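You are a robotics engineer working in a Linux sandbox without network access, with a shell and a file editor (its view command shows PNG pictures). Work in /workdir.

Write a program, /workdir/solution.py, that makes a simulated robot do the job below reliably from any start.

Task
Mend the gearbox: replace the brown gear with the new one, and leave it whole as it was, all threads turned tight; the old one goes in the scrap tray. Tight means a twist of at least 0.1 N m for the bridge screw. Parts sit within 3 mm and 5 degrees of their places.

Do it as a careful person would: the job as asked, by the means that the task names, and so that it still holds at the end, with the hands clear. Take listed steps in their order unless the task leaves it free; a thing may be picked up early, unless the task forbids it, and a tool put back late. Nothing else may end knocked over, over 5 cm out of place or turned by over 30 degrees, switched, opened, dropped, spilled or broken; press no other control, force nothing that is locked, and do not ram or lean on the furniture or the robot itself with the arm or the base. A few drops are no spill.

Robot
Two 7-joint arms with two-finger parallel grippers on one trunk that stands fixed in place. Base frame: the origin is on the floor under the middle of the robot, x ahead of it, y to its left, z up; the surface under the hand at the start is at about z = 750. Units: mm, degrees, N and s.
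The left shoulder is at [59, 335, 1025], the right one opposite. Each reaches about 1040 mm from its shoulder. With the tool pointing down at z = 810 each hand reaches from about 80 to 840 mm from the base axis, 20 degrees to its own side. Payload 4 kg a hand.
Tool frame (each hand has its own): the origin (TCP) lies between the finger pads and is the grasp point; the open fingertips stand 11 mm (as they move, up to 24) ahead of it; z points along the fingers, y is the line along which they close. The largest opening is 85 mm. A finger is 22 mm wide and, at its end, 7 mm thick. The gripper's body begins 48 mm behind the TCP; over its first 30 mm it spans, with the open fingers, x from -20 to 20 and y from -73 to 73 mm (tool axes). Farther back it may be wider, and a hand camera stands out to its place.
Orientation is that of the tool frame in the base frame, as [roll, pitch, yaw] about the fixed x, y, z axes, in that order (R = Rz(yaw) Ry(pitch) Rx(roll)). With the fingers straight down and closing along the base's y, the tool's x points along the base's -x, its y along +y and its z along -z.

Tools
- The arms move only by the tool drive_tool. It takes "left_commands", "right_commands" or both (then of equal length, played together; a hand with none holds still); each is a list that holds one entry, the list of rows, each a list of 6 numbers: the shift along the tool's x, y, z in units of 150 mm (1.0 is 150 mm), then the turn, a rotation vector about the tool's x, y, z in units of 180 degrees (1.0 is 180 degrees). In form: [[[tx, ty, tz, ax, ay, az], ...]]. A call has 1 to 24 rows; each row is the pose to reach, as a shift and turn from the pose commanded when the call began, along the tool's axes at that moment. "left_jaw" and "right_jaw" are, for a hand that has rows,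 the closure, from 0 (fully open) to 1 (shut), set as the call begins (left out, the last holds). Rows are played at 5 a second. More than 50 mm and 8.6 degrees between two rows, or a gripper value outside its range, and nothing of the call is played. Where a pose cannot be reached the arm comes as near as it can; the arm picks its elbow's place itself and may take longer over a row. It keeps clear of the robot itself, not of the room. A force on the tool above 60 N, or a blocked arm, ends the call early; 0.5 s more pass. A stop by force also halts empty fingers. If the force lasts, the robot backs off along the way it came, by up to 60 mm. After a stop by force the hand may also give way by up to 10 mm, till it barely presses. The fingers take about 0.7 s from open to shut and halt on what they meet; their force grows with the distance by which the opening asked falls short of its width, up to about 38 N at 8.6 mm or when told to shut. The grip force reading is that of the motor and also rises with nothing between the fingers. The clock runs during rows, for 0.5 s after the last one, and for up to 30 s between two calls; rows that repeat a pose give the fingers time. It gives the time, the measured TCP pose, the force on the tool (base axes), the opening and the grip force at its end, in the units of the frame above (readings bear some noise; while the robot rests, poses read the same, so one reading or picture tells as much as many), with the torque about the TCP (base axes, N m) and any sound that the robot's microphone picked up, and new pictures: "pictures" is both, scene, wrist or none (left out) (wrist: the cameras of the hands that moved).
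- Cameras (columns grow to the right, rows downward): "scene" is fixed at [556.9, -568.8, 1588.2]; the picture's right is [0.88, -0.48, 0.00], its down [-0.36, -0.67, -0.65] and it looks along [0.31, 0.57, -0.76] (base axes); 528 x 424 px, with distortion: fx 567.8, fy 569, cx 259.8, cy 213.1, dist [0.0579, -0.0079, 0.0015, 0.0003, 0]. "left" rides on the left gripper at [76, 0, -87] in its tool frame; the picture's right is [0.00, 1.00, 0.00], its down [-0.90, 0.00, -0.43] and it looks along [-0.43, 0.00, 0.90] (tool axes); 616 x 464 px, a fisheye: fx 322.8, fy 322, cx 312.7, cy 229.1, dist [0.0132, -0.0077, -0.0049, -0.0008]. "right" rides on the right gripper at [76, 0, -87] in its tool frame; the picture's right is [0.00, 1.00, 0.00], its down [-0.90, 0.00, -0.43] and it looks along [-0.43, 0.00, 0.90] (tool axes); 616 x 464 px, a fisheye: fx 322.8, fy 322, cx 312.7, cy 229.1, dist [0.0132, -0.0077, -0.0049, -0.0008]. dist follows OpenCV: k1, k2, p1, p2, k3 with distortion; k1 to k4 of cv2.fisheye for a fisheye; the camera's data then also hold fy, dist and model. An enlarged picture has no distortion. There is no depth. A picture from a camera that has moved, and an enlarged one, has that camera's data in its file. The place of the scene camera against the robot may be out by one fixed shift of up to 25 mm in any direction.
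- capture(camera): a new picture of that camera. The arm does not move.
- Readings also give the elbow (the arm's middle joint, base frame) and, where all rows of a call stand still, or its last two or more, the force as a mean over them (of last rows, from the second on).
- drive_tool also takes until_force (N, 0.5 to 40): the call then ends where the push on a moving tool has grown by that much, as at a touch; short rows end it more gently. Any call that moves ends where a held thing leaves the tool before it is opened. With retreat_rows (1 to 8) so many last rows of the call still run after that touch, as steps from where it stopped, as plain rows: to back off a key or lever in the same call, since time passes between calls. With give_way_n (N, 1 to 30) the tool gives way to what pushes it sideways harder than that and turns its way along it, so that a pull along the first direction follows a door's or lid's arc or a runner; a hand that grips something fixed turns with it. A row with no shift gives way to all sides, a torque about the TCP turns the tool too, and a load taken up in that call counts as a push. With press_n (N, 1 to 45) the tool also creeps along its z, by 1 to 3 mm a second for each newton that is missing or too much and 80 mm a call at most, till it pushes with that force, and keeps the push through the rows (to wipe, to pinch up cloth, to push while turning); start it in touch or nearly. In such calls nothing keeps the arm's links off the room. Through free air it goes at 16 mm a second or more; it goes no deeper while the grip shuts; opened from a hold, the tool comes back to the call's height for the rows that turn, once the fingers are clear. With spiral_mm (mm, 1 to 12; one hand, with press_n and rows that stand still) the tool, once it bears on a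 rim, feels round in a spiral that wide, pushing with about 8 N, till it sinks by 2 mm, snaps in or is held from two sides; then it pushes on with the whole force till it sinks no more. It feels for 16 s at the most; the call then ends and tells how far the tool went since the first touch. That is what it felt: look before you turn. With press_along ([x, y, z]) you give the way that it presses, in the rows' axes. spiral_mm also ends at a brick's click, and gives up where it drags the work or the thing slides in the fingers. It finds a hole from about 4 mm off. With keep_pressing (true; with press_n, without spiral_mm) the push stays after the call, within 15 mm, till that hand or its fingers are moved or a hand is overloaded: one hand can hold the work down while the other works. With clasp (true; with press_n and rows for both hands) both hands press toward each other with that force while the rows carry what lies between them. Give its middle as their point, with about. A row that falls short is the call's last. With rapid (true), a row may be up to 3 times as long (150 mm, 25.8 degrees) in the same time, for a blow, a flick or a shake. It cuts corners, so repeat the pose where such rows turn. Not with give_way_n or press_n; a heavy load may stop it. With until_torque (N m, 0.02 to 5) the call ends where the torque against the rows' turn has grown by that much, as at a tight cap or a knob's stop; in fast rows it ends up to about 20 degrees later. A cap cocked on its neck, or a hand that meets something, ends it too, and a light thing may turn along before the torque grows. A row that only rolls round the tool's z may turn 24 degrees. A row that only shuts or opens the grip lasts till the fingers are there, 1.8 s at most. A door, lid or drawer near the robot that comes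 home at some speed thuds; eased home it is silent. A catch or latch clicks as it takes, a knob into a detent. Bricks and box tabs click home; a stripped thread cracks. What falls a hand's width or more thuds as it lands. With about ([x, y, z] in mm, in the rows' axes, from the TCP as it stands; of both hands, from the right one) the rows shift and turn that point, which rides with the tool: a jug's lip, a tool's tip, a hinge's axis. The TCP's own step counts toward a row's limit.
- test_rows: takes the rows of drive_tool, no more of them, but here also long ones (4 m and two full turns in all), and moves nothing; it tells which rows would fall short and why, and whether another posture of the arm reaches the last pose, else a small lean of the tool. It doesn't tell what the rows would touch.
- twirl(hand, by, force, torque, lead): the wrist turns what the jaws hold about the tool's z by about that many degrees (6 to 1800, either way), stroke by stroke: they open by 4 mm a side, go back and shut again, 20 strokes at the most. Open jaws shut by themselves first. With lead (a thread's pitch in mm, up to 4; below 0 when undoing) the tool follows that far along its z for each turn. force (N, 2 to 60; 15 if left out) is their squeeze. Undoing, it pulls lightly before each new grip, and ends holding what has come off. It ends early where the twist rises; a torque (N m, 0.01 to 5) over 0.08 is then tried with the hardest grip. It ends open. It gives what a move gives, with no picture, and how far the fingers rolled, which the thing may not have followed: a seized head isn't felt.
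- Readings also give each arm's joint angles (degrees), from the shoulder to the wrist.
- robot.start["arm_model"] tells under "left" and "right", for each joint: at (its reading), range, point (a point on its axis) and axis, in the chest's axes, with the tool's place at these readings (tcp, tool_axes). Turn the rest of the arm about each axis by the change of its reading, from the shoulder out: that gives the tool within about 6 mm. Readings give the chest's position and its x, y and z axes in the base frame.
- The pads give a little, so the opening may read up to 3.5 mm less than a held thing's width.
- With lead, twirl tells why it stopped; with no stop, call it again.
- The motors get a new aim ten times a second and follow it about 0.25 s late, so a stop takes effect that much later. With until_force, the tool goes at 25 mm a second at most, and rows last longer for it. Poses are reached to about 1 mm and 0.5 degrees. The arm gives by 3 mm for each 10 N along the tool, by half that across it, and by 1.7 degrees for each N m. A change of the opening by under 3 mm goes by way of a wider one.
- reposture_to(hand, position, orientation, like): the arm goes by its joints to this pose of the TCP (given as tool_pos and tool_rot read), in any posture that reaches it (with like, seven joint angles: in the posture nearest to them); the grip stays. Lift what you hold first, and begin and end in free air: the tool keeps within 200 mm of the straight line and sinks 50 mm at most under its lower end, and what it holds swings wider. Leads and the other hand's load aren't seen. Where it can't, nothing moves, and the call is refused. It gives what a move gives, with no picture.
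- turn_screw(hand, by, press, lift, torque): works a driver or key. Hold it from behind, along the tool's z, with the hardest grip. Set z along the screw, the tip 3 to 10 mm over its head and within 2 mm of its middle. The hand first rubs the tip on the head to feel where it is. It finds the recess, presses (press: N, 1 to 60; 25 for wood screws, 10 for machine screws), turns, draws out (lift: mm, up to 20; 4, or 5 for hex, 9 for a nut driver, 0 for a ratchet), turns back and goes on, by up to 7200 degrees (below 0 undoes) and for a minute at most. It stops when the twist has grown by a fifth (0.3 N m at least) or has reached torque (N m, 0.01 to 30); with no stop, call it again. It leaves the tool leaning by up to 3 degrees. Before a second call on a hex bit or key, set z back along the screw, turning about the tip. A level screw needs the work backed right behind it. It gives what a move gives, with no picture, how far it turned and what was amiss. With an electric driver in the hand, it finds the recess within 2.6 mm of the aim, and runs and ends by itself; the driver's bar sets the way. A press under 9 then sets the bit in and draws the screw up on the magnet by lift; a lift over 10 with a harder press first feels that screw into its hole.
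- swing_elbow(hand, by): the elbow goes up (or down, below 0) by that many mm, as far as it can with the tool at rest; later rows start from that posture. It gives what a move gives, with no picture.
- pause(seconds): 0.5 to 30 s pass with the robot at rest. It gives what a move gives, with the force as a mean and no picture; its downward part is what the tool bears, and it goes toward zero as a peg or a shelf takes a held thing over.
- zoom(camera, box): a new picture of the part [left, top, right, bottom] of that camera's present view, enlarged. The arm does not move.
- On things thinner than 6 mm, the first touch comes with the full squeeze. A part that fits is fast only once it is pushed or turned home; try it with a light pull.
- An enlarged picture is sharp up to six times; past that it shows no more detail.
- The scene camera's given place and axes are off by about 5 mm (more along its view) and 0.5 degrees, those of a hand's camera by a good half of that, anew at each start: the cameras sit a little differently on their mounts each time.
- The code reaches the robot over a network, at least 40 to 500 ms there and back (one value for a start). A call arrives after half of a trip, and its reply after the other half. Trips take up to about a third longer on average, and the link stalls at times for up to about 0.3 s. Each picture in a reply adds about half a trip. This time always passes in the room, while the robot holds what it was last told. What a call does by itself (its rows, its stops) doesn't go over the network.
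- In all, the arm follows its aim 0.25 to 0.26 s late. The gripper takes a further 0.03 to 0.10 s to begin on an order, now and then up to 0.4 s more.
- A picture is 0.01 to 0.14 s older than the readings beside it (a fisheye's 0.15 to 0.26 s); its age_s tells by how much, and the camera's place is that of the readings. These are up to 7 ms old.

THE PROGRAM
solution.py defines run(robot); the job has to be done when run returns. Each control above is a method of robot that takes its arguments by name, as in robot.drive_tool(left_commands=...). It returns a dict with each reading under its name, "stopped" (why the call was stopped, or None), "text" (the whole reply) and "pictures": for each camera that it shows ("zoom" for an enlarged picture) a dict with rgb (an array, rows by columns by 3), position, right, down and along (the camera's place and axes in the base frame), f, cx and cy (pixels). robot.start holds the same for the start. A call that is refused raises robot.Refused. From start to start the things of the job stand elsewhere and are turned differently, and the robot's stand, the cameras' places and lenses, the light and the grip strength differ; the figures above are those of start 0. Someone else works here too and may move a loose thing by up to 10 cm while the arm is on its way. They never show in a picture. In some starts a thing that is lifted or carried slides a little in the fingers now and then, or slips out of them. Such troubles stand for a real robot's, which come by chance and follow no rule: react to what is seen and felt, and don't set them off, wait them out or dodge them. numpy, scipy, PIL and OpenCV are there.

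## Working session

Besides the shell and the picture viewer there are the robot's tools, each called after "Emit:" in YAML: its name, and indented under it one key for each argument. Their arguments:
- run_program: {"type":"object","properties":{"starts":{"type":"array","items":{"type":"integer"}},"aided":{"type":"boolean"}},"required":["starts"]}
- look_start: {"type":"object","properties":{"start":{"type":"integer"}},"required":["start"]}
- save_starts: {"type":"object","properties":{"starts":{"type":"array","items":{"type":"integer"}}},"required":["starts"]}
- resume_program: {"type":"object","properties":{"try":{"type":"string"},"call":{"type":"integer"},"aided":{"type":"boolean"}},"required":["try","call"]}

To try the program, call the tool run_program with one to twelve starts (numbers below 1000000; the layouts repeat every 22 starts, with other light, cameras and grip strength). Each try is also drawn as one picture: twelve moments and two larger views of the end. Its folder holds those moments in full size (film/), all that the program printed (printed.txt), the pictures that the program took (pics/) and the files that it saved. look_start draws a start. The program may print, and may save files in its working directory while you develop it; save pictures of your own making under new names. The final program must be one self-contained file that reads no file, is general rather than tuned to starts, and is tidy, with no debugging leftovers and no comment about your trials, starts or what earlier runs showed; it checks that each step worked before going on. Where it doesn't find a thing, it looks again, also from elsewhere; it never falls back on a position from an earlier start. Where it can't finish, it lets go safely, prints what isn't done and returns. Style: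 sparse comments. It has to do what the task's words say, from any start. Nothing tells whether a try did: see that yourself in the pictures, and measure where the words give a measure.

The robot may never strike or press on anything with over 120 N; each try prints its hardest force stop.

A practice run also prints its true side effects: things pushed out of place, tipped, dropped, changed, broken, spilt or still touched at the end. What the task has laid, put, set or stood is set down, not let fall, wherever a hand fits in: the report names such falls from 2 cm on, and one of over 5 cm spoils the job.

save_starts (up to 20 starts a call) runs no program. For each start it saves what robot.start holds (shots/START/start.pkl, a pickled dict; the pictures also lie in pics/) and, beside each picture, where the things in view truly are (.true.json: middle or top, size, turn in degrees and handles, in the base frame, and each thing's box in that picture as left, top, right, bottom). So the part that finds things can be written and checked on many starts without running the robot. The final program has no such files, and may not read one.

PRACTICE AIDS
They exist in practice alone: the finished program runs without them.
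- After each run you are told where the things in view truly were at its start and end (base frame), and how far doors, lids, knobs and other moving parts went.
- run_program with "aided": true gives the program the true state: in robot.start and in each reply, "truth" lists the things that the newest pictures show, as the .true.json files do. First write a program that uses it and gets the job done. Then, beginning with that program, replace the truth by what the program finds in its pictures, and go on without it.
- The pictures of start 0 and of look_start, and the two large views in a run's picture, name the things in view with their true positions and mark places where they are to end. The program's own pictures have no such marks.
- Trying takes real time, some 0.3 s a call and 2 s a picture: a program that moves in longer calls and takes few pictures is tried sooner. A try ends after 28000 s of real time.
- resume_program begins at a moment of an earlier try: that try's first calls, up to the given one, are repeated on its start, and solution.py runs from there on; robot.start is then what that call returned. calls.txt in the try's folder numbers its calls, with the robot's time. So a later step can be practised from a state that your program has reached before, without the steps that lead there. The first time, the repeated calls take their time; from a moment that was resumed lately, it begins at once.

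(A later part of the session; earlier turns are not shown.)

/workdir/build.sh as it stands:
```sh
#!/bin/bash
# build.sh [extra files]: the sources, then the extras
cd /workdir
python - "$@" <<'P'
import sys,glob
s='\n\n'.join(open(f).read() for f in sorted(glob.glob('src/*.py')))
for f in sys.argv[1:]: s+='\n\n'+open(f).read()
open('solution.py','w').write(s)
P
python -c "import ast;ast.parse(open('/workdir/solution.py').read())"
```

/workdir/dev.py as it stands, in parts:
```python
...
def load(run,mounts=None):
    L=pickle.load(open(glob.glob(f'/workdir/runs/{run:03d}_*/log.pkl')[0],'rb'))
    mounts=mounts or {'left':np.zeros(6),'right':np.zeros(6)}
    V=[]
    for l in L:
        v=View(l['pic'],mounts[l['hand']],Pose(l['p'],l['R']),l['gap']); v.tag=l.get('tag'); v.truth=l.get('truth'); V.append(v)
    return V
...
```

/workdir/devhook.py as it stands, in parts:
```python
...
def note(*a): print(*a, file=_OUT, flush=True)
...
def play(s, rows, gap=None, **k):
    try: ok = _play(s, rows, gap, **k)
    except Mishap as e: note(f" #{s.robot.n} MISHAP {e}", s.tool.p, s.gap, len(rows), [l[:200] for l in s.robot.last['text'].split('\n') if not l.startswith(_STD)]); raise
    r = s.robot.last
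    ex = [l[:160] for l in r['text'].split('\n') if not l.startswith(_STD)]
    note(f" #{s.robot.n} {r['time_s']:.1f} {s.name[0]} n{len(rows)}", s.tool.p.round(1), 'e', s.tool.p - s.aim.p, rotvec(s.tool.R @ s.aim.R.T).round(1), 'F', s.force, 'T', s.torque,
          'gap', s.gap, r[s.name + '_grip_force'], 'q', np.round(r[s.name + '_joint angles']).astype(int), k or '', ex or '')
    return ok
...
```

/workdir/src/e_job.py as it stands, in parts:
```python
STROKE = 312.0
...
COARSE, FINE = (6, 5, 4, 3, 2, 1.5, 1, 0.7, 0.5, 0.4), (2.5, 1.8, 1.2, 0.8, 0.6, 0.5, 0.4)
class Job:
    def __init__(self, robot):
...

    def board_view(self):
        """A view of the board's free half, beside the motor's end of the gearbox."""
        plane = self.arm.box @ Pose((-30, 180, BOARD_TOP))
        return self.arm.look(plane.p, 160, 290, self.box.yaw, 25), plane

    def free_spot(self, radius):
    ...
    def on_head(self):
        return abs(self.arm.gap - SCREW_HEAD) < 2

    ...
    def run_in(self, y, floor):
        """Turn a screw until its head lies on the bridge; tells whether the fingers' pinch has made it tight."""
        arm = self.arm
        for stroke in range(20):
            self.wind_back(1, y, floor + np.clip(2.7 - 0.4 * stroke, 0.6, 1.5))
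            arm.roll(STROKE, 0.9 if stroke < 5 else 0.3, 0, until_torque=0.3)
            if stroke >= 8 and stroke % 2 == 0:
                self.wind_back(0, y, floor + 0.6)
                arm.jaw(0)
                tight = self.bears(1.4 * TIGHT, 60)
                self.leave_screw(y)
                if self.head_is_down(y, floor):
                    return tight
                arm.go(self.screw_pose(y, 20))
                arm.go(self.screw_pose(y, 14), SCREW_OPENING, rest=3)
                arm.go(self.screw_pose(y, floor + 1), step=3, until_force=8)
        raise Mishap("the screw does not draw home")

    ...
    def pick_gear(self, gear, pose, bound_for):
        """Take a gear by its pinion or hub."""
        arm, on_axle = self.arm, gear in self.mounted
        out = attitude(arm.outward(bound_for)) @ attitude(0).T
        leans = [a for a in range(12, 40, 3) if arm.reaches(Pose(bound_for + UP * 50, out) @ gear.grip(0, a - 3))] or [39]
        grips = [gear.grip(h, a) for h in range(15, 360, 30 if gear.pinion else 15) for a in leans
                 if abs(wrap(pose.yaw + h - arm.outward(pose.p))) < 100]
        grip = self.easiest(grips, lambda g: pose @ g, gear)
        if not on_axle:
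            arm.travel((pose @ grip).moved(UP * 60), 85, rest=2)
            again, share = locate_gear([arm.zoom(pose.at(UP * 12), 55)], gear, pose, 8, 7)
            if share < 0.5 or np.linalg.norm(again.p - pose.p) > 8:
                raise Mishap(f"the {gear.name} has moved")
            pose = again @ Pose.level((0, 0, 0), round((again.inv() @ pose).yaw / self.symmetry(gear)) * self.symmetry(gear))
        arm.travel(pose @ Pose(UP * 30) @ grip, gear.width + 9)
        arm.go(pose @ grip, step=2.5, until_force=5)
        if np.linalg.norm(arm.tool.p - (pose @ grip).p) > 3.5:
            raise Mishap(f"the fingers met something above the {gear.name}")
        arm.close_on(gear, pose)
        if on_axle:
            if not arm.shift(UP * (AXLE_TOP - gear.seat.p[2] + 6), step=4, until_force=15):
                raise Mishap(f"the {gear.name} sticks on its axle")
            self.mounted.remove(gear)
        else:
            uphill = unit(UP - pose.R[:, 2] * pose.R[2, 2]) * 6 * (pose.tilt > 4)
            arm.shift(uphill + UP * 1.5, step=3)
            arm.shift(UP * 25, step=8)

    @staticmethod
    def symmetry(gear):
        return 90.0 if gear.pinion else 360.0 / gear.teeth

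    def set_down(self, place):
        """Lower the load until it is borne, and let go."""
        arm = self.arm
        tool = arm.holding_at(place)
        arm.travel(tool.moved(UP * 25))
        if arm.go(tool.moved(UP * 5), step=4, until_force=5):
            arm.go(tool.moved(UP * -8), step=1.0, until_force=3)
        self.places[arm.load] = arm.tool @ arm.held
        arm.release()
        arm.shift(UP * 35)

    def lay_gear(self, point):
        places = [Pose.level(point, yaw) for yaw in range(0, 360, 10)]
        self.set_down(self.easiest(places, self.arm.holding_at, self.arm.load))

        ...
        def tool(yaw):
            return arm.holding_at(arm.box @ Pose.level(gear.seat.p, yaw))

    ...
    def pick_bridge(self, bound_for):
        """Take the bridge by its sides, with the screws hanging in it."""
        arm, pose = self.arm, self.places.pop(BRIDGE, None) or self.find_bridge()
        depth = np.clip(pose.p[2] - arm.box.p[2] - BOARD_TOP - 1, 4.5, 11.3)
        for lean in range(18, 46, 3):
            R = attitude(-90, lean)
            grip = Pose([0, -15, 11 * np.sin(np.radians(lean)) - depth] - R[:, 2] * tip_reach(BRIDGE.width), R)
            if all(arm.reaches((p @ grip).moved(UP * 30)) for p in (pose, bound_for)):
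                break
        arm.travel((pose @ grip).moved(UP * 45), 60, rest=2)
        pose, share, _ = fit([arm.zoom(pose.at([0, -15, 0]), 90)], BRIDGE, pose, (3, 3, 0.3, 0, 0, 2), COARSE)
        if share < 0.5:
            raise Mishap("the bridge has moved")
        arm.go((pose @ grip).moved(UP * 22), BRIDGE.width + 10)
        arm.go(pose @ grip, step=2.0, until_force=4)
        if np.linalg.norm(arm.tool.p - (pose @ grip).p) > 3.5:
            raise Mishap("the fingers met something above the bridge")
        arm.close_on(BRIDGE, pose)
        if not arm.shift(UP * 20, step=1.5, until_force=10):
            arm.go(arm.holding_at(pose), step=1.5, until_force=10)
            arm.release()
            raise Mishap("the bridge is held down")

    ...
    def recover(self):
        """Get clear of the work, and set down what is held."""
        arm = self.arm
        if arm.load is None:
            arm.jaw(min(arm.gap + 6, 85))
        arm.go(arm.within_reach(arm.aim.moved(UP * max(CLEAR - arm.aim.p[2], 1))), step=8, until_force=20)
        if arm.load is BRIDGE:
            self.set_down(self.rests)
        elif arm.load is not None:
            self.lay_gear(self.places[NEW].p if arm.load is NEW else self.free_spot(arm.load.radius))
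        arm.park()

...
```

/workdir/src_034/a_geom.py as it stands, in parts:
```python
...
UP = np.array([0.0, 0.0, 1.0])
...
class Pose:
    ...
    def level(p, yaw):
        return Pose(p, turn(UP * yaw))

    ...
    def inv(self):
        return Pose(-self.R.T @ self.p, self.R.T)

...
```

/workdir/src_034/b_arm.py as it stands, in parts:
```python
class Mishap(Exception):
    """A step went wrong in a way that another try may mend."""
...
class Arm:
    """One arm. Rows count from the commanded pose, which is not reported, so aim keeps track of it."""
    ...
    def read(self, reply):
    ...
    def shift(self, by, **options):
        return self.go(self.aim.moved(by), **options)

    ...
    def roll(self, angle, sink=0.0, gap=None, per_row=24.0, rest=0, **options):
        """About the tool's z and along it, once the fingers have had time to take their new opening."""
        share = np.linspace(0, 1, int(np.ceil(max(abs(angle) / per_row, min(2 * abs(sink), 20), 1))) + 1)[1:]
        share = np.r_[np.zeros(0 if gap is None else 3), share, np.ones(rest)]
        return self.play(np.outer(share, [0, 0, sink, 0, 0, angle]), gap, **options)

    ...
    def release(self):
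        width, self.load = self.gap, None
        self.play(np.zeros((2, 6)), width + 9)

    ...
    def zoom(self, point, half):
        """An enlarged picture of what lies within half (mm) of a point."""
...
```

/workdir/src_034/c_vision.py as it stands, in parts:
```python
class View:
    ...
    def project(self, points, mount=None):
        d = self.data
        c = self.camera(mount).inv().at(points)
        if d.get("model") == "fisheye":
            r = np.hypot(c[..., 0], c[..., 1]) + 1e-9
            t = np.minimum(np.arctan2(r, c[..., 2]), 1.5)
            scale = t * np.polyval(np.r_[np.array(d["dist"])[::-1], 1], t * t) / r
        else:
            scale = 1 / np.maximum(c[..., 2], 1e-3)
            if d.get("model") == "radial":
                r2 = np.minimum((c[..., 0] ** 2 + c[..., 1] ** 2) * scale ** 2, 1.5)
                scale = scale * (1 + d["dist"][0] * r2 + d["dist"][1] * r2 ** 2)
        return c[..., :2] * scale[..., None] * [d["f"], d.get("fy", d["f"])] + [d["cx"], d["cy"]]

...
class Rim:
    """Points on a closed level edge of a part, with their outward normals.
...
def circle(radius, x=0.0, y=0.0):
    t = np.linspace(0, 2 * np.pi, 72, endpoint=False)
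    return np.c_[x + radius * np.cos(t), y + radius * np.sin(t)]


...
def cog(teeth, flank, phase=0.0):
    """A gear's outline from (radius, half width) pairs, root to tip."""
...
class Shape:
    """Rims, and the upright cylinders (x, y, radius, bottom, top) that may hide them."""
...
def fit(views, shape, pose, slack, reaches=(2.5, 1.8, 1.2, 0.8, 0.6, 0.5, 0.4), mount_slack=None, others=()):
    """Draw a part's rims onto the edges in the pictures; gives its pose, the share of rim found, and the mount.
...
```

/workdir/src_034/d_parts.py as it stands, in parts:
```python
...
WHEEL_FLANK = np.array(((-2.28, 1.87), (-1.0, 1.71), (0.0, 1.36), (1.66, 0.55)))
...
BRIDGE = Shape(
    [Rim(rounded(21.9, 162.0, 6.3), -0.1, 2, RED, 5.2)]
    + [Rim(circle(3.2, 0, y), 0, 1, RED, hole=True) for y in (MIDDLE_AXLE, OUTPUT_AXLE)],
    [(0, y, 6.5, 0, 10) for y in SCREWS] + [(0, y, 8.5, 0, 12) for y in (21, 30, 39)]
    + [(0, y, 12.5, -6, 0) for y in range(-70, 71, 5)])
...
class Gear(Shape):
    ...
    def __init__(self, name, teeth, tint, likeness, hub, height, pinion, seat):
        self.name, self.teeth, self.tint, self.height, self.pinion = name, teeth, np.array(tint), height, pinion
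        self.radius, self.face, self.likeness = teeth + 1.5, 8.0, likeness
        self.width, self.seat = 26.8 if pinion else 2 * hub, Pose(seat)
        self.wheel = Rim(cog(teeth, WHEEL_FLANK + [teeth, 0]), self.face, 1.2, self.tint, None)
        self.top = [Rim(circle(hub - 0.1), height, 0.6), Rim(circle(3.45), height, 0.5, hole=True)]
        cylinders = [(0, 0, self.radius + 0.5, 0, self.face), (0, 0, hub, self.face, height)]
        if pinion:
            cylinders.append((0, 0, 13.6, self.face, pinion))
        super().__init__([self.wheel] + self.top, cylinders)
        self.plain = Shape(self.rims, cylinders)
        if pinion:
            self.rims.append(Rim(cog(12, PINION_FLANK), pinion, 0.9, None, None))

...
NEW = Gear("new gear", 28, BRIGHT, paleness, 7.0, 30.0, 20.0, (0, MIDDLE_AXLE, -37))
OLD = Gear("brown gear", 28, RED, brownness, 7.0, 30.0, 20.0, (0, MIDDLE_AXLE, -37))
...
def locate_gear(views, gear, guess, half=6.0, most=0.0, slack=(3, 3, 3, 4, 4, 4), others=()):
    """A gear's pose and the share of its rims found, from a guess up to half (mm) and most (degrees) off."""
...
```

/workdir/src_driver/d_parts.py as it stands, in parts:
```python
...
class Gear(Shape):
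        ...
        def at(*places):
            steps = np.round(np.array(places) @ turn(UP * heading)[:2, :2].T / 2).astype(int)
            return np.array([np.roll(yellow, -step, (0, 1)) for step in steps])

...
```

```bash
cd /workdir && python - <<'P'
f='src/e_job.py'; s=open(f).read()
def rep(a,b):
    global s
    assert s.count(a)==1,(s.count(a),a); s=s.replace(a,b)
rep('''    def board_view(self):''','''    def resight(self, part, pose):
        """A part's pose, seen from just above it, if it lies about where it should."""
        if part is BRIDGE:
            seen, share, _ = fit([self.arm.zoom(pose.at([0, -15, 0]), 90)], BRIDGE, pose, (3, 3, 0.3, 0, 0, 2), COARSE)
        else:
            seen, share = locate_gear([self.arm.zoom(pose.at(UP * 12), 55)], part, pose, 8, 7)
        if share < 0.5 or np.linalg.norm(seen.p - pose.p) > 8:
            raise Mishap(f"the {part.name} does not lie where it should")
        return seen

    def board_view(self):''')
rep('''            again, share = locate_gear([arm.zoom(pose.at(UP * 12), 55)], gear, pose, 8, 7)
            if share < 0.5 or np.linalg.norm(again.p - pose.p) > 8:
                raise Mishap(f"the {gear.name} has moved")
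            pose = again @ Pose.level((0, 0, 0), round((again.inv() @ pose).yaw / self.symmetry(gear)) * self.symmetry(gear))
''','''            seen = self.resight(gear, pose)
            pose = seen @ Pose.level((0, 0, 0), round((seen.inv() @ pose).yaw / gear.symmetry) * gear.symmetry)
''')
rep('''    @staticmethod
    def symmetry(gear):
        return 90.0 if gear.pinion else 360.0 / gear.teeth

''','')
rep('''        self.places[arm.load] = arm.tool @ arm.held
        arm.release()
        arm.shift(UP * 35)
''','''        part, place = arm.load, Pose.level((arm.tool @ arm.held).p, place.yaw)
        arm.release()
        arm.shift(UP * 30)
        arm.shift(UP * 20, gap=60, rest=2)
        if part is not OLD:
            self.places[part] = self.resight(part, place)
''')
rep('''        pose, share, _ = fit([arm.zoom(pose.at([0, -15, 0]), 90)], BRIDGE, pose, (3, 3, 0.3, 0, 0, 2), COARSE)
        if share < 0.5:
            raise Mishap("the bridge has moved")
''','''        pose = self.resight(BRIDGE, pose)
''')
rep('''            arm.roll(STROKE, 0.9 if stroke < 5 else 0.3, 0, until_torque=0.3)
''','''            arm.roll(STROKE, 0.9 if stroke < 5 else 0.3, 0, until_torque=0.3)
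            if stroke == 0 and not self.on_head():
                raise Mishap("no screw stands in the bridge")
''')
rep('''            self.lay_gear(self.places[NEW].p if arm.load is NEW else self.free_spot(arm.load.radius))''',
    '''            self.lay_gear(self.places[arm.load].p if arm.load in self.places else self.free_spot(arm.load.radius))''')
open(f,'w').write(s)
f='src/d_parts.py'; s=open(f).read()
rep('''        self.width, self.seat = 26.8 if pinion else 2 * hub, Pose(seat)
''','''        self.width, self.symmetry = (26.8, 90.0) if pinion else (2 * hub, 360 / teeth)
        self.seat = Pose(seat)
''')
rep('''        self.wheel = Rim(cog(teeth, WHEEL_FLANK + [teeth, 0]), self.face, 1.2, self.tint, None)
        self.top = [Rim(circle(hub - 0.1), height, 0.6), Rim(circle(3.45), height, 0.5, hole=True)]
''','''        rims = [Rim(cog(teeth, WHEEL_FLANK + [teeth, 0]), self.face, 1.2, self.tint, None),
                Rim(circle(hub - 0.1), height, 0.6), Rim(circle(3.45), height, 0.5, hole=True)]
''')
rep('''        super().__init__([self.wheel] + self.top, cylinders)
        self.plain = Shape(self.rims, cylinders)
''','''        super().__init__(rims, cylinders)
        self.plain = Shape(rims, cylinders)
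''')
rep('''self.name, self.teeth, self.tint, self.height, self.pinion = name, teeth, np.array(tint), height, pinion''',
    '''self.name, self.teeth, self.tint, self.pinion = name, teeth, np.array(tint), pinion''')
open(f,'w').write(s)
f='src/c_vision.py'; s=open(f).read()
rep('''            if d.get("model") == "radial":
                r2 = np.minimum((c[..., 0] ** 2 + c[..., 1] ** 2) * scale ** 2, 1.5)
                scale = scale * (1 + d["dist"][0] * r2 + d["dist"][1] * r2 ** 2)
''','')
open(f,'w').write(s)
P
grep -n "\.height\|\.wheel\|\.top\b" src/*.py; python - <<'P'
import pickle,glob
ms=set()
for f in glob.glob('/workdir/shots/*/start.pkl'):
    s=pickle.load(open(f,'rb'))
    ms.add(tuple((k,v.get('model')) for k,v in s['pictures'].items()))
print(ms)
ms=set()
for f in glob.glob('/workdir/runs/035_*/pic00[0-3].pkl'):
    ms.add(pickle.load(open(f,'rb'))['pic'].get('model'))
print(ms)
P
```

```text
{(('scene', 'radial'), ('right', 'fisheye'), ('left', 'fisheye'))}
{None, 'fisheye'}
```

```bash
cd /workdir && python - <<'P'
f='src/e_job.py'; s=open(f).read()
a='''        arm.shift(UP * 30)
        arm.shift(UP * 20, gap=60, rest=2)
'''
assert a in s
s=s.replace(a,'''        arm.shift(UP * 45, rest=2)
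''')
open(f,'w').write(s)
P
cat > x12.py <<'P'
import os, re
_N = int(re.findall(r'start(\d+)', os.getcwd() + ' start0')[0])
# which carry (0: off, 1: back), which go call of it, share of the way
_VAR = {0: (1, 1, 0.3), 1: (1, 1, 0.6), 2: (1, 1, 1.0), 3: (1, 2, 0.3), 4: (1, 2, 0.6), 5: (1, 2, 0.9),
        6: (0, 1, 0.1), 7: (0, 1, 0.4), 8: (0, 1, 0.7), 9: (0, 1, 1.0), 11: (0, 0, 1.0), 13: (1, 2, 1.0)}
_CARRY, _CALL, _SHARE = _VAR[_N]
_C = dict(carry=-1, call=0, done=False)
_close, _go = Arm.close_on, Arm.go
def close_on(s, part, pose):
    _close(s, part, pose); _C['carry'] += 1; _C['call'] = -1
def go(s, pose, gap=None, step=45.0, rest=0, **k):
    if s.load is not None and not _C['done']:
        _C['call'] += 1
        if (_C['carry'], _C['call']) == (_CARRY, _CALL):
            _C['done'] = True
            _go(s, Pose(s.aim.p + _SHARE * (pose.p - s.aim.p), s.aim.R), None, step)
            note('DROP at', (s.tool @ s.held).p - s.box.p)
            s.play(np.zeros((4, 6)), s.gap + 4); s.play(np.zeros((3, 6)), 0); s.play(np.zeros((1, 6)))
    return _go(s, pose, gap, step, rest, **k)
Arm.close_on, Arm.go = close_on, go
_st = Job.steps
Job.steps = lambda job: [_st(job)[i] for i in (0, 1, 2, 3, 8)]
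P
./build.sh devhook.py x12.py
```

```text
(no output)
```

Emit:
run_program:
  starts: [0,1,2,3,4,5,6,7,8,9,11,13]
  aided: true

```text
start 0: the program ran to its end; ended at 377 s after 135 calls; force stops 0; side effects: none; picture: runs/036_start0/film.png
truly, at the start (base frame, mm): new gear middle [728.0, -194.0, 772.0], turned 78.0 degrees; blue output gear middle [646.0, -56.0, 832.0], turned 3.0 degrees; red bearing bridge middle [646.0, -22.0, 852.0], turned -90.0 degrees; bridge screw middle [646.0, 50.0, 844.0], turned -90.0 degrees; bridge screw middle [646.0, -94.0, 844.0], turned -90.0 degrees; brown gear middle [646.0, -18.0, 827.0], turned 84.0 degrees; drive scrap top [640.0, 242.0, 762.0], turned -90.0 degrees; yellow cross screwdriver middle [572.0, -210.0, 773.0], turned -90.0 degrees; scrap tray middle [640.0, 242.0, 770.0], turned -90.0 degrees; gearbox frame middle [646.0, -22.0, 803.0], turned -90.0 degrees; repair board middle [620.0, -20.0, 759.0], turned -90.0 degrees; ball bearing middle [785.0, -200.0, 753.0], turned -90.0 degrees; tight bore of the green idler wheel middle [800.0, -260.0, 758.0], slid to 0.0 (shut 0.0, open 5.0); green idler wheel middle [800.0, -260.0, 756.0], turned -90.0 degrees; parts scale tare button middle [789.0, -115.0, 769.0], slid to -0.0 (shut 0.0, open 2.0)
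truly, at the end (base frame, mm): new gear middle [728.0, -194.0, 771.0], turned 78.0 degrees; blue output gear middle [646.0, -56.0, 832.0], turned 3.0 degrees; red bearing bridge middle [645.0, -22.0, 852.0], turned -90.0 degrees; bridge screw middle [646.0, 50.0, 850.0], turned -60.0 degrees; bridge screw middle [646.0, -94.0, 850.0], turned -56.0 degrees; brown gear middle [646.0, -18.0, 827.0], turned 84.0 degrees; drive scrap top [640.0, 242.0, 762.0], turned -90.0 degrees; scrap tray middle [640.0, 242.0, 770.0], turned -90.0 degrees; yellow cross screwdriver middle [572.0, -210.0, 773.0], turned -90.0 degrees; thumb nut middle [800.0, 360.0, 764.0], turned -63.0 degrees; clamp plate middle [800.0, 360.0, 762.0], turned -63.0 degrees; short printed finger link middle [825.0, 505.0, 754.0], turned -114.0 degrees
truly, parts that move: tight bore of the green idler wheel slides from 0 (shut) to 5 (open) mm: 0 at the start, 0 to 0 on the way, 0 at the end; parts scale tare button slides from 0 (shut) to 2 (open) mm: -0 at the start, -0 to -0 on the way, -0 at the end
0: 29s; 1: 109s; 2: 123s; 3: 28s; Could not put the bridge back: the bridge slipped out of the fingers
8: 57s; The gearbox is mended.

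start 1: the program ran to its end; ended at 367 s after 135 calls; force stops 0; side effects: none; picture: runs/036_start1/film.png
truly, at the start (base frame, mm): new gear middle [735.0, -248.0, 770.0], turned 31.0 degrees; blue output gear middle [646.0, -56.0, 832.0], turned 3.0 degrees; red bearing bridge middle [646.0, -22.0, 852.0], turned -90.0 degrees; bridge screw middle [646.0, 50.0, 844.0], turned -90.0 degrees; bridge screw middle [646.0, -94.0, 844.0], turned -90.0 degrees; brown gear middle [646.0, -18.0, 827.0], turned 84.0 degrees; drive scrap top [640.0, 242.0, 762.0], turned -90.0 degrees; scrap tray middle [640.0, 242.0, 770.0], turned -90.0 degrees; yellow cross screwdriver middle [572.0, -210.0, 773.0], turned -90.0 degrees; gearbox frame middle [646.0, -22.0, 803.0], turned -90.0 degrees; repair board middle [620.0, -20.0, 759.0], turned -90.0 degrees
truly, at the end (base frame, mm): new gear middle [735.0, -248.0, 770.0], turned 31.0 degrees; blue output gear middle [646.0, -56.0, 832.0], turned 3.0 degrees; red bearing bridge middle [646.0, -22.0, 852.0], turned -90.0 degrees; bridge screw middle [646.0, 50.0, 850.0], turned -75.0 degrees; bridge screw middle [646.0, -94.0, 850.0], turned -65.0 degrees; brown gear middle [646.0, -18.0, 827.0], turned 84.0 degrees; drive scrap top [640.0, 242.0, 762.0], turned -90.0 degrees; scrap tray middle [640.0, 242.0, 770.0], turned -90.0 degrees; yellow cross screwdriver middle [572.0, -210.0, 773.0], turned -90.0 degrees; thumb nut middle [800.0, 360.0, 764.0], turned -63.0 degrees; clamp plate middle [800.0, 360.0, 762.0], turned -63.0 degrees; short printed finger link middle [825.0, 505.0, 754.0], turned -114.0 degrees
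truly, parts that move: parts scale tare button slides from 0 (shut) to 2 (open) mm: -0 at the start, -0 to -0 on the way, -0 at the end; tight bore of the green idler wheel slides from 0 (shut) to 5 (open) mm: 0 at the start, 0 to 0 on the way, 0 at the end
0: 28s; 1: 105s; 2: 122s; 3: 27s; Could not put the bridge back: the bridge slipped out of the fingers
8: 56s; The gearbox is mended.

start 2: the program ran to its end; ended at 362 s after 135 calls; force stops 0; side effects: none; picture: runs/036_start2/film.png
truly, at the start (base frame, mm): new gear middle [749.0, -130.0, 773.0], turned -104.0 degrees; blue output gear middle [696.0, 44.0, 832.0], turned 3.0 degrees; red bearing bridge middle [696.0, 78.0, 852.0], turned -90.0 degrees; bridge screw middle [696.0, 150.0, 844.0], turned -90.0 degrees; bridge screw middle [696.0, 6.0, 844.0], turned -90.0 degrees; brown gear middle [696.0, 82.0, 827.0], turned 84.0 degrees; drive scrap top [690.0, 342.0, 762.0], turned -90.0 degrees; yellow cross screwdriver middle [622.0, -110.0, 773.0], turned -90.0 degrees; scrap tray middle [690.0, 342.0, 770.0], turned -90.0 degrees; gearbox frame middle [696.0, 78.0, 803.0], turned -90.0 degrees; repair board middle [670.0, 80.0, 759.0], turned -90.0 degrees; ball bearing middle [835.0, -100.0, 753.0], turned -90.0 degrees; green idler wheel middle [850.0, -160.0, 756.0], turned -90.0 degrees; parts scale tare button middle [839.0, -15.0, 769.0], slid to -0.0 (shut 0.0, open 2.0)
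truly, at the end (base frame, mm): new gear middle [749.0, -130.0, 773.0], turned -104.0 degrees; blue output gear middle [696.0, 44.0, 832.0], turned 3.0 degrees; red bearing bridge middle [696.0, 78.0, 852.0], turned -90.0 degrees; bridge screw middle [698.0, 146.0, 852.0], turned -46.0 degrees; bridge screw middle [636.0, 92.0, 762.0], turned -116.0 degrees; brown gear middle [696.0, 82.0, 827.0], turned 83.0 degrees; drive scrap top [690.0, 342.0, 762.0], turned -90.0 degrees; scrap tray middle [690.0, 342.0, 770.0], turned -90.0 degrees; yellow cross screwdriver middle [622.0, -110.0, 773.0], turned -90.0 degrees
truly, parts that move: parts scale tare button slides from 0 (shut) to 2 (open) mm: -0 at the start, -0 to -0 on the way, -0 at the end; tight bore of the green idler wheel slides from 0 (shut) to 5 (open) mm: 0 at the start, 0 to 0 on the way, 0 at the end
0: 27s; 1: 127s; 2: 105s; 3: 26s; Could not put the bridge back: the bridge slipped out of the fingers
8: 52s; The gearbox is mended.

start 3: the program ran to its end; ended at 363 s after 133 calls; force stops 0; side effects: none; picture: runs/036_start3/film.png
truly, at the start (base frame, mm): new gear middle [768.0, -271.0, 773.0], turned 95.0 degrees; blue output gear middle [696.0, -56.0, 832.0], turned 3.0 degrees; red bearing bridge middle [696.0, -22.0, 852.0], turned -90.0 degrees; bridge screw middle [696.0, 50.0, 844.0], turned -90.0 degrees; bridge screw middle [696.0, -94.0, 844.0], turned -90.0 degrees; brown gear middle [696.0, -18.0, 827.0], turned 84.0 degrees; drive scrap top [690.0, 242.0, 762.0], turned -90.0 degrees; yellow cross screwdriver middle [622.0, -210.0, 773.0], turned -90.0 degrees; gearbox frame middle [696.0, -22.0, 803.0], turned -90.0 degrees
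truly, at the end (base frame, mm): new gear middle [768.0, -271.0, 773.0], turned 95.0 degrees; blue output gear middle [695.0, -56.0, 832.0], turned 3.0 degrees; red bearing bridge middle [695.0, -22.0, 852.0], turned -90.0 degrees; bridge screw middle [697.0, 49.0, 850.0], turned -57.0 degrees; bridge screw middle [697.0, -95.0, 850.0], turned -57.0 degrees; brown gear middle [695.0, -18.0, 827.0], turned 83.0 degrees; drive scrap top [690.0, 242.0, 762.0], turned -90.0 degrees; yellow cross screwdriver middle [622.0, -210.0, 773.0], turned -90.0 degrees; scrap tray middle [690.0, 242.0, 770.0], turned -90.0 degrees
truly, parts that move: parts scale tare button slides from 0 (shut) to 2 (open) mm: -0 at the start, -0 to -0 on the way, -0 at the end; tight bore of the green idler wheel slides from 0 (shut) to 5 (open) mm: 0 at the start, 0 to 0 on the way, 0 at the end
0: 27s; 1: 107s; 2: 126s; 3: 26s; Could not put the bridge back: the bridge slipped out of the fingers
8: 53s; The gearbox is mended.

start 4: the program ran to its end; ended at 344 s after 131 calls; force stops 0; side effects: none; picture: runs/036_start4/film.png
truly, at the start (base frame, mm): new gear middle [663.0, -268.0, 773.0], turned -57.0 degrees; blue output gear middle [596.0, -106.0, 832.0], turned 3.0 degrees; red bearing bridge middle [596.0, -72.0, 852.0], turned -90.0 degrees; bridge screw middle [596.0, 0.0, 844.0], turned -90.0 degrees; bridge screw middle [596.0, -144.0, 844.0], turned -90.0 degrees; brown gear middle [596.0, -68.0, 827.0], turned 84.0 degrees; drive scrap top [590.0, 192.0, 762.0], turned -90.0 degrees; yellow cross screwdriver middle [522.0, -260.0, 773.0], turned -90.0 degrees; gearbox frame middle [596.0, -72.0, 803.0], turned -90.0 degrees; repair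 board middle [570.0, -70.0, 759.0], turned -90.0 degrees; scrap tray middle [590.0, 192.0, 770.0], turned -90.0 degrees; ball bearing middle [735.0, -250.0, 753.0], turned -90.0 degrees; tight bore of the green idler wheel middle [750.0, -310.0, 758.0], slid to 0.0 (shut 0.0, open 5.0); green idler wheel middle [750.0, -310.0, 756.0], turned -90.0 degrees; parts scale tare button middle [739.0, -165.0, 769.0], slid to -0.0 (shut 0.0, open 2.0)
truly, at the end (base frame, mm): new gear middle [663.0, -268.0, 773.0], turned -57.0 degrees; blue output gear middle [595.0, -106.0, 832.0], turned 4.0 degrees; red bearing bridge middle [595.0, -72.0, 852.0], turned -90.0 degrees; bridge screw middle [596.0, 0.0, 850.0], turned -76.0 degrees; bridge screw middle [596.0, -144.0, 850.0], turned -86.0 degrees; brown gear middle [595.0, -68.0, 827.0], turned 84.0 degrees; drive scrap top [590.0, 192.0, 762.0], turned -90.0 degrees; yellow cross screwdriver middle [522.0, -260.0, 773.0], turned -90.0 degrees; scrap tray middle [590.0, 192.0, 770.0], turned -90.0 degrees; tight bore of the green idler wheel middle [750.0, -310.0, 758.0], slid to 0.0 (shut 0.0, open 5.0); green idler wheel middle [750.0, -310.0, 756.0], turned -90.0 degrees; short printed finger link middle [775.0, 455.0, 754.0], turned -114.0 degrees; clamp plate middle [750.0, 310.0, 762.0], turned -63.0 degrees; ball bearing middle [735.0, -250.0, 753.0], turned -90.0 degrees; long printed finger link middle [815.0, 485.0, 754.0], turned -38.0 degrees; home key middle [747.0, 704.0, 778.0], slid to -0.0 (shut 0.0, open 2.0)
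truly, parts that move: tight bore of the green idler wheel slides from 0 (shut) to 5 (open) mm: 0 at the start, 0 to 0 on the way, 0 at the end; parts scale tare button slides from 0 (shut) to 2 (open) mm: -0 at the start, -0 to -0 on the way, -0 at the end; home key slides from 0 (shut) to 2 (open) mm: -0 at the start, -0 to -0 on the way, -0 at the end
0: 27s; 1: 98s; 2: 101s; 3: 40s; Could not put the bridge back: the bridge slipped out of the fingers
8: 54s; The gearbox is mended.

start 5: the program ran to its end; ended at 447 s after 184 calls; force stops 0; side effects: none; picture: runs/036_start5/film.png
truly, at the start (base frame, mm): new gear middle [742.0, -186.0, 773.0], turned -4.0 degrees; blue output gear middle [696.0, -6.0, 832.0], turned 3.0 degrees; red bearing bridge middle [696.0, 28.0, 852.0], turned -90.0 degrees; bridge screw middle [696.0, 100.0, 844.0], turned -90.0 degrees; bridge screw middle [696.0, -44.0, 844.0], turned -90.0 degrees; brown gear middle [696.0, 32.0, 827.0], turned 84.0 degrees; drive scrap top [690.0, 292.0, 762.0], turned -90.0 degrees; yellow cross screwdriver middle [622.0, -160.0, 773.0], turned -90.0 degrees
truly, at the end (base frame, mm): new gear middle [742.0, -186.0, 773.0], turned -4.0 degrees; blue output gear middle [696.0, -6.0, 832.0], turned 4.0 degrees; red bearing bridge middle [696.0, 29.0, 852.0], turned -90.0 degrees; bridge screw middle [623.0, 113.0, 762.0], turned 28.0 degrees; bridge screw middle [623.0, -32.0, 762.0], turned -121.0 degrees; brown gear middle [696.0, 32.0, 827.0], turned 84.0 degrees; drive scrap top [690.0, 292.0, 762.0], turned -90.0 degrees; scrap tray middle [690.0, 292.0, 770.0], turned -90.0 degrees; yellow cross screwdriver middle [622.0, -160.0, 773.0], turned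 -90.0 degrees
truly, parts that move: parts scale tare button slides from 0 (shut) to 2 (open) mm: -0 at the start, -0 to -0 on the way, -0 at the end; tight bore of the green idler wheel slides from 0 (shut) to 5 (open) mm: 0 at the start, 0 to 0 on the way, 0 at the end
0: 27s; 1: 111s; 2: 122s; 3: 25s; Could not put the bridge back: the bridge slipped out of the fingers
Could not put the bridge back: the fingers met something above the bridge
Could not put the bridge back: the fingers met something above the bridge
8: 52s; The gearbox is mended.

start 6: the program ran to its end; ended at 406 s after 154 calls; force stops 0; side effects: none; picture: runs/036_start6/film.png
truly, at the start (base frame, mm): new gear middle [711.0, -251.0, 773.0], turned -68.0 degrees; blue output gear middle [646.0, -56.0, 832.0], turned 3.0 degrees; red bearing bridge middle [646.0, -22.0, 852.0], turned -90.0 degrees; bridge screw middle [646.0, -94.0, 844.0], turned -90.0 degrees; brown gear middle [646.0, -18.0, 827.0], turned 84.0 degrees; drive scrap top [640.0, 242.0, 762.0], turned -90.0 degrees; yellow cross screwdriver middle [572.0, -210.0, 773.0], turned -90.0 degrees; gearbox frame middle [646.0, -22.0, 803.0], turned -90.0 degrees; scrap tray middle [640.0, 242.0, 770.0], turned -90.0 degrees; repair board middle [620.0, -20.0, 759.0], turned -90.0 degrees
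truly, at the end (base frame, mm): new gear middle [711.0, -251.0, 773.0], turned -68.0 degrees; blue output gear middle [645.0, -57.0, 832.0], turned 4.0 degrees; red bearing bridge middle [552.0, -4.0, 771.0], turned -81.0 degrees; bridge screw middle [609.0, 77.0, 762.0], turned -40.0 degrees; bridge screw middle [566.0, -76.0, 766.0], turned -80.0 degrees; brown gear middle [645.0, -18.0, 827.0], turned 84.0 degrees; drive scrap top [640.0, 242.0, 762.0], turned -90.0 degrees; yellow cross screwdriver middle [572.0, -210.0, 773.0], turned -90.0 degrees; scrap tray middle [640.0, 242.0, 770.0], turned -90.0 degrees; thumb nut middle [800.0, 360.0, 764.0], turned -63.0 degrees; clamp plate middle [800.0, 360.0, 762.0], turned -63.0 degrees; short printed finger link middle [825.0, 505.0, 754.0], turned -114.0 degrees; tight bore of the green idler wheel middle [800.0, -260.0, 758.0], slid to 0.0 (shut 0.0, open 5.0)
truly, parts that move: parts scale tare button slides from 0 (shut) to 2 (open) mm: -0 at the start, -0 to -0 on the way, -0 at the end; tight bore of the green idler wheel slides from 0 (shut) to 5 (open) mm: 0 at the start, 0 to 0 on the way, 0 at the end
0: 29s; 1: 106s; 2: 125s; Could not lay the bridge aside: the bridge slipped out of the fingers
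Could not lay the bridge aside: the bridge does not lie where it should
Could not lay the bridge aside: the bridge does not lie where it should
Could not lay the bridge aside: the bridge does not lie where it should
Not done: lay the bridge aside; put the bridge back

start 7: the program ran to its end; ended at 382 s after 157 calls; force stops 0; side effects: none; picture: runs/036_start7/film.png
truly, at the start (base frame, mm): new gear middle [753.0, -301.0, 773.0], turned 21.0 degrees; blue output gear middle [696.0, -106.0, 832.0], turned 3.0 degrees; red bearing bridge middle [696.0, -72.0, 852.0], turned -90.0 degrees; bridge screw middle [696.0, 0.0, 844.0], turned -90.0 degrees; bridge screw middle [696.0, -144.0, 844.0], turned -90.0 degrees; brown gear middle [696.0, -68.0, 827.0], turned 84.0 degrees; drive scrap top [690.0, 192.0, 762.0], turned -90.0 degrees; yellow cross screwdriver middle [622.0, -260.0, 773.0], turned -90.0 degrees; scrap tray middle [690.0, 192.0, 770.0], turned -90.0 degrees; gearbox frame middle [696.0, -72.0, 803.0], turned -90.0 degrees; repair board middle [670.0, -70.0, 759.0], turned -90.0 degrees
truly, at the end (base frame, mm): new gear middle [753.0, -301.0, 773.0], turned 21.0 degrees; blue output gear middle [695.0, -106.0, 832.0], turned 3.0 degrees; red bearing bridge middle [647.0, -13.0, 772.0], turned -94.0 degrees; bridge screw middle [658.0, 58.0, 766.0], turned -68.0 degrees; bridge screw middle [647.0, -85.0, 767.0], turned 1.0 degrees; brown gear middle [695.0, -68.0, 827.0], turned 84.0 degrees; drive scrap top [690.0, 192.0, 762.0], turned -90.0 degrees; yellow cross screwdriver middle [622.0, -260.0, 773.0], turned -90.0 degrees; scrap tray middle [690.0, 192.0, 770.0], turned -90.0 degrees
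truly, parts that move: parts scale tare button slides from 0 (shut) to 2 (open) mm: -0 at the start, -0 to -0 on the way, -0 at the end; tight bore of the green idler wheel slides from 0 (shut) to 5 (open) mm: 0 at the start, 0 to 0 on the way, 0 at the end
0: 26s; 1: 105s; 2: 110s; Could not lay the bridge aside: the bridge slipped out of the fingers
Could not lay the bridge aside: the bridge is not in sight
Could not lay the bridge aside: the bridge is not in sight
Could not lay the bridge aside: the bridge is not in sight
Not done: lay the bridge aside; put the bridge back

start 8: the program ran to its end; ended at 407 s after 182 calls; force stops 0; side effects: none; picture: runs/036_start8/film.png
truly, at the start (base frame, mm): new gear middle [706.0, -166.0, 773.0], turned 171.0 degrees; blue output gear middle [646.0, -6.0, 832.0], turned 3.0 degrees; red bearing bridge middle [646.0, 28.0, 852.0], turned -90.0 degrees; bridge screw middle [646.0, 100.0, 844.0], turned -90.0 degrees; bridge screw middle [646.0, -44.0, 844.0], turned -90.0 degrees; brown gear middle [646.0, 32.0, 827.0], turned 84.0 degrees; drive scrap top [640.0, 292.0, 762.0], turned -90.0 degrees; yellow cross screwdriver middle [572.0, -160.0, 773.0], turned -90.0 degrees; gearbox frame middle [646.0, 28.0, 803.0], turned -90.0 degrees; repair board middle [620.0, 30.0, 759.0], turned -90.0 degrees; ball bearing middle [785.0, -150.0, 753.0], turned -90.0 degrees; green idler wheel middle [800.0, -210.0, 756.0], turned -90.0 degrees; scrap tray middle [640.0, 292.0, 770.0], turned -90.0 degrees; parts scale tare button middle [789.0, -65.0, 769.0], slid to -0.0 (shut 0.0, open 2.0)
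truly, at the end (base frame, mm): new gear middle [706.0, -166.0, 773.0], turned 171.0 degrees; blue output gear middle [645.0, -6.0, 832.0], turned 3.0 degrees; red bearing bridge middle [596.0, 113.0, 771.0], turned -90.0 degrees; bridge screw middle [609.0, 184.0, 765.0], turned -29.0 degrees; bridge screw middle [593.0, 41.0, 766.0], turned -61.0 degrees; brown gear middle [645.0, 32.0, 827.0], turned 83.0 degrees; drive scrap top [640.0, 292.0, 762.0], turned -90.0 degrees; scrap tray middle [640.0, 292.0, 770.0], turned -90.0 degrees; yellow cross screwdriver middle [572.0, -160.0, 773.0], turned -90.0 degrees; thumb nut middle [800.0, 410.0, 764.0], turned -63.0 degrees; clamp plate middle [800.0, 410.0, 762.0], turned -63.0 degrees
truly, parts that move: parts scale tare button slides from 0 (shut) to 2 (open) mm: -0 at the start, -0 to -0 on the way, -0 at the end; tight bore of the green idler wheel slides from 0 (shut) to 5 (open) mm: 0 at the start, 0 to 0 on the way, 0 at the end
0: 27s; 1: 102s; 2: 118s; Could not lay the bridge aside: the bridge slipped out of the fingers
Could not lay the bridge aside: the bridge is not in sight
Could not lay the bridge aside: the fingers met something above the bridge
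Could not lay the bridge aside: the bridge is not in sight
Not done: lay the bridge aside; put the bridge back

start 9: the program ran to its end; ended at 354 s after 133 calls; force stops 0; side effects: none; picture: runs/036_start9/film.png
truly, at the start (base frame, mm): new gear middle [791.0, -95.0, 770.0], turned 6.0 degrees; blue output gear middle [696.0, 44.0, 832.0], turned 3.0 degrees; red bearing bridge middle [696.0, 78.0, 852.0], turned -90.0 degrees; bridge screw middle [696.0, 150.0, 844.0], turned -90.0 degrees; bridge screw middle [696.0, 6.0, 844.0], turned -90.0 degrees; brown gear middle [696.0, 82.0, 827.0], turned 84.0 degrees; drive scrap top [690.0, 342.0, 762.0], turned -90.0 degrees; scrap tray middle [690.0, 342.0, 770.0], turned -90.0 degrees; yellow cross screwdriver middle [622.0, -110.0, 773.0], turned -90.0 degrees; gearbox frame middle [696.0, 78.0, 803.0], turned -90.0 degrees; repair board middle [670.0, 80.0, 759.0], turned -90.0 degrees; thumb nut middle [850.0, 460.0, 764.0], turned -63.0 degrees; clamp plate middle [850.0, 460.0, 762.0], turned -63.0 degrees
truly, at the end (base frame, mm): new gear middle [791.0, -95.0, 770.0], turned 5.0 degrees; blue output gear middle [696.0, 45.0, 832.0], turned 3.0 degrees; red bearing bridge middle [696.0, 79.0, 852.0], turned -90.0 degrees; bridge screw middle [696.0, 151.0, 850.0], turned -53.0 degrees; bridge screw middle [696.0, 7.0, 850.0], turned -76.0 degrees; brown gear middle [696.0, 83.0, 827.0], turned 84.0 degrees; drive scrap top [690.0, 342.0, 762.0], turned -90.0 degrees; scrap tray middle [690.0, 342.0, 770.0], turned -90.0 degrees; yellow cross screwdriver middle [622.0, -110.0, 773.0], turned -90.0 degrees; thumb nut middle [850.0, 460.0, 764.0], turned -63.0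 degrees
truly, parts that move: parts scale tare button slides from 0 (shut) to 2 (open) mm: -0 at the start, -0 to -0 on the way, -0 at the end; tight bore of the green idler wheel slides from 0 (shut) to 5 (open) mm: 0 at the start, 0 to 0 on the way, 0 at the end
0: 26s; 1: 127s; 2: 104s; Could not lay the bridge aside: the bridge slipped out of the fingers
3: 43s; 8: 25s; The gearbox is mended.

start 11: the program ran to its end; ended at 339 s after 128 calls; force stops 0; side effects: none; picture: runs/036_start11/film.png
truly, at the start (base frame, mm): new gear middle [694.0, -123.0, 769.0], turned -54.0 degrees; blue output gear middle [596.0, -6.0, 832.0], turned 3.0 degrees; red bearing bridge middle [596.0, 28.0, 852.0], turned -90.0 degrees; bridge screw middle [596.0, 100.0, 844.0], turned -90.0 degrees; bridge screw middle [596.0, -44.0, 844.0], turned -90.0 degrees; brown gear middle [596.0, 32.0, 827.0], turned 84.0 degrees; drive scrap top [590.0, 292.0, 762.0], turned -90.0 degrees; yellow cross screwdriver middle [522.0, -160.0, 773.0], turned -90.0 degrees; scrap tray middle [590.0, 292.0, 770.0], turned -90.0 degrees; gearbox frame middle [596.0, 28.0, 803.0], turned -90.0 degrees; repair board middle [570.0, 30.0, 759.0], turned -90.0 degrees; parts tray middle [775.0, 215.0, 760.0], turned -90.0 degrees; parts scale tare button middle [739.0, -65.0, 769.0], slid to -0.0 (shut 0.0, open 2.0); ball bearing middle [735.0, -150.0, 753.0], turned -90.0 degrees; thumb nut middle [750.0, 410.0, 764.0], turned -63.0 degrees; clamp plate middle [750.0, 410.0, 762.0], turned -63.0 degrees
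truly, at the end (base frame, mm): new gear middle [695.0, -123.0, 769.0], turned -54.0 degrees; blue output gear middle [595.0, -6.0, 832.0], turned 4.0 degrees; red bearing bridge middle [595.0, 28.0, 852.0], turned -90.0 degrees; bridge screw middle [596.0, 100.0, 850.0], turned -74.0 degrees; bridge screw middle [596.0, -44.0, 850.0], turned -69.0 degrees; brown gear middle [595.0, 32.0, 827.0], turned 83.0 degrees; drive scrap top [590.0, 292.0, 762.0], turned -90.0 degrees; scrap tray middle [590.0, 292.0, 770.0], turned -90.0 degrees; thumb nut middle [750.0, 410.0, 764.0], turned -63.0 degrees; clamp plate middle [750.0, 410.0, 762.0], turned -63.0 degrees; yellow cross screwdriver middle [522.0, -160.0, 773.0], turned -90.0 degrees; short printed finger link middle [775.0, 555.0, 754.0], turned -114.0 degrees; toothed pulley middle [825.0, 455.0, 758.0], turned -90.0 degrees; tight bore of the green idler wheel middle [750.0, -210.0, 758.0], slid to 0.0 (shut 0.0, open 5.0); green idler wheel middle [750.0, -210.0, 756.0], turned -90.0 degrees
truly, parts that move: parts scale tare button slides from 0 (shut) to 2 (open) mm: -0 at the start, -0 to -0 on the way, -0 at the end; tight bore of the green idler wheel slides from 0 (shut) to 5 (open) mm: 0 at the start, 0 to 0 on the way, 0 at the end
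0: 28s; 1: 99s; 2: 114s; Could not lay the bridge aside: the bridge slipped out of the fingers
3: 39s; 8: 29s; The gearbox is mended.

start 13: the program ran to its end; ended at 386 s after 126 calls; force stops 0; side effects: none; picture: runs/036_start13/film.png
truly, at the start (base frame, mm): new gear middle [749.0, -319.0, 769.0], turned -136.0 degrees; blue output gear middle [646.0, -156.0, 832.0], turned 3.0 degrees; red bearing bridge middle [646.0, -122.0, 852.0], turned -90.0 degrees; bridge screw middle [646.0, -50.0, 844.0], turned -90.0 degrees; bridge screw middle [646.0, -194.0, 844.0], turned -90.0 degrees; brown gear middle [646.0, -118.0, 827.0], turned 84.0 degrees; drive scrap top [640.0, 142.0, 762.0], turned -90.0 degrees; yellow cross screwdriver middle [572.0, -310.0, 773.0], turned -90.0 degrees; gearbox frame middle [646.0, -122.0, 803.0], turned -90.0 degrees; repair board middle [620.0, -120.0, 759.0], turned -90.0 degrees; scrap tray middle [640.0, 142.0, 770.0], turned -90.0 degrees; parts scale tare button middle [789.0, -215.0, 769.0], slid to -0.0 (shut 0.0, open 2.0); ball bearing middle [785.0, -300.0, 753.0], turned -90.0 degrees
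truly, at the end (base frame, mm): new gear middle [749.0, -319.0, 769.0], turned -136.0 degrees; blue output gear middle [645.0, -156.0, 832.0], turned 3.0 degrees; red bearing bridge middle [646.0, -123.0, 852.0], turned -90.0 degrees; bridge screw middle [646.0, -51.0, 850.0], turned -64.0 degrees; bridge screw middle [646.0, -195.0, 850.0], turned -57.0 degrees; brown gear middle [645.0, -118.0, 827.0], turned 83.0 degrees; drive scrap top [640.0, 142.0, 762.0], turned -90.0 degrees; yellow cross screwdriver middle [572.0, -310.0, 773.0], turned -90.0 degrees; tight bore of the green idler wheel middle [800.0, -360.0, 758.0], slid to 0.0 (shut 0.0, open 5.0); scrap tray middle [640.0, 142.0, 770.0], turned -90.0 degrees; green idler wheel middle [800.0, -360.0, 756.0], turned -90.0 degrees; ball bearing middle [785.0, -300.0, 753.0], turned -90.0 degrees; gearbox frame middle [646.0, -123.0, 803.0], turned -90.0 degrees; repair board middle [620.0, -120.0, 759.0], turned -90.0 degrees; thumb nut middle [800.0, 260.0, 764.0], turned -63.0 degrees
truly, parts that move: parts scale tare button slides from 0 (shut) to 2 (open) mm: -0 at the start, -0 to -0 on the way, -0 at the end; tight bore of the green idler wheel slides from 0 (shut) to 5 (open) mm: 0 at the start, 0 to 0 on the way, 0 at the end
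0: 30s; 1: 114s; 2: 111s; 3: 48s; Could not put the bridge back: the bridge slipped out of the fingers
8: 50s; The gearbox is mended.
```

```bash
cd /workdir && cat > x13.py <<'P'
import os, re
_N = int(re.findall(r'start(\d+)', os.getcwd() + ' start0')[0])
# which carry (1 blue off, 2 brown, 3 new, 4 blue back), rise, run
_VAR = {0: (1, 20, 0), 1: (1, 30, 0), 2: (1, 40, 0), 3: (2, 20, 0), 4: (2, 40, 0), 5: (2, 0, 120),
        6: (3, 22, 0), 7: (3, 60, 0), 8: (3, 0, 80), 9: (4, 25, 0), 11: (4, 80, 0), 13: (1, 0, 120)}
_CARRY, _RISE, _RUN = _VAR[_N]
_C = dict(carry=-1, done=False)
_close, _follow = Arm.close_on, Arm.follow
def close_on(s, part, pose):
    _close(s, part, pose); _C['carry'] += 1; _C['from'] = s.tool.p
def follow(s, way, gap=None, **k):
    if s.load is not None and not _C['done'] and _C['carry'] == _CARRY:
        hit = [i for i, w in enumerate(way) if (_RISE and w.p[2] - _C['from'][2] > _RISE) or (_RUN and np.linalg.norm((w.p - _C['from'])[:2]) > _RUN)]
        if hit:
            _C['done'] = True
            _follow(s, way[:hit[0] + 1], gap, **k)
            note('DROP at', (s.tool @ s.held).p - s.box.p)
            s.play(np.zeros((4, 6)), s.gap + 4); s.play(np.zeros((3, 6)), 0); s.play(np.zeros((1, 6)))
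    return _follow(s, way, gap, **k)
Arm.close_on, Arm.follow = close_on, follow
_st = Job.steps
Job.steps = lambda job: _st(job)[:8]
P
./build.sh devhook.py x13.py
```

```text
(no output)
```

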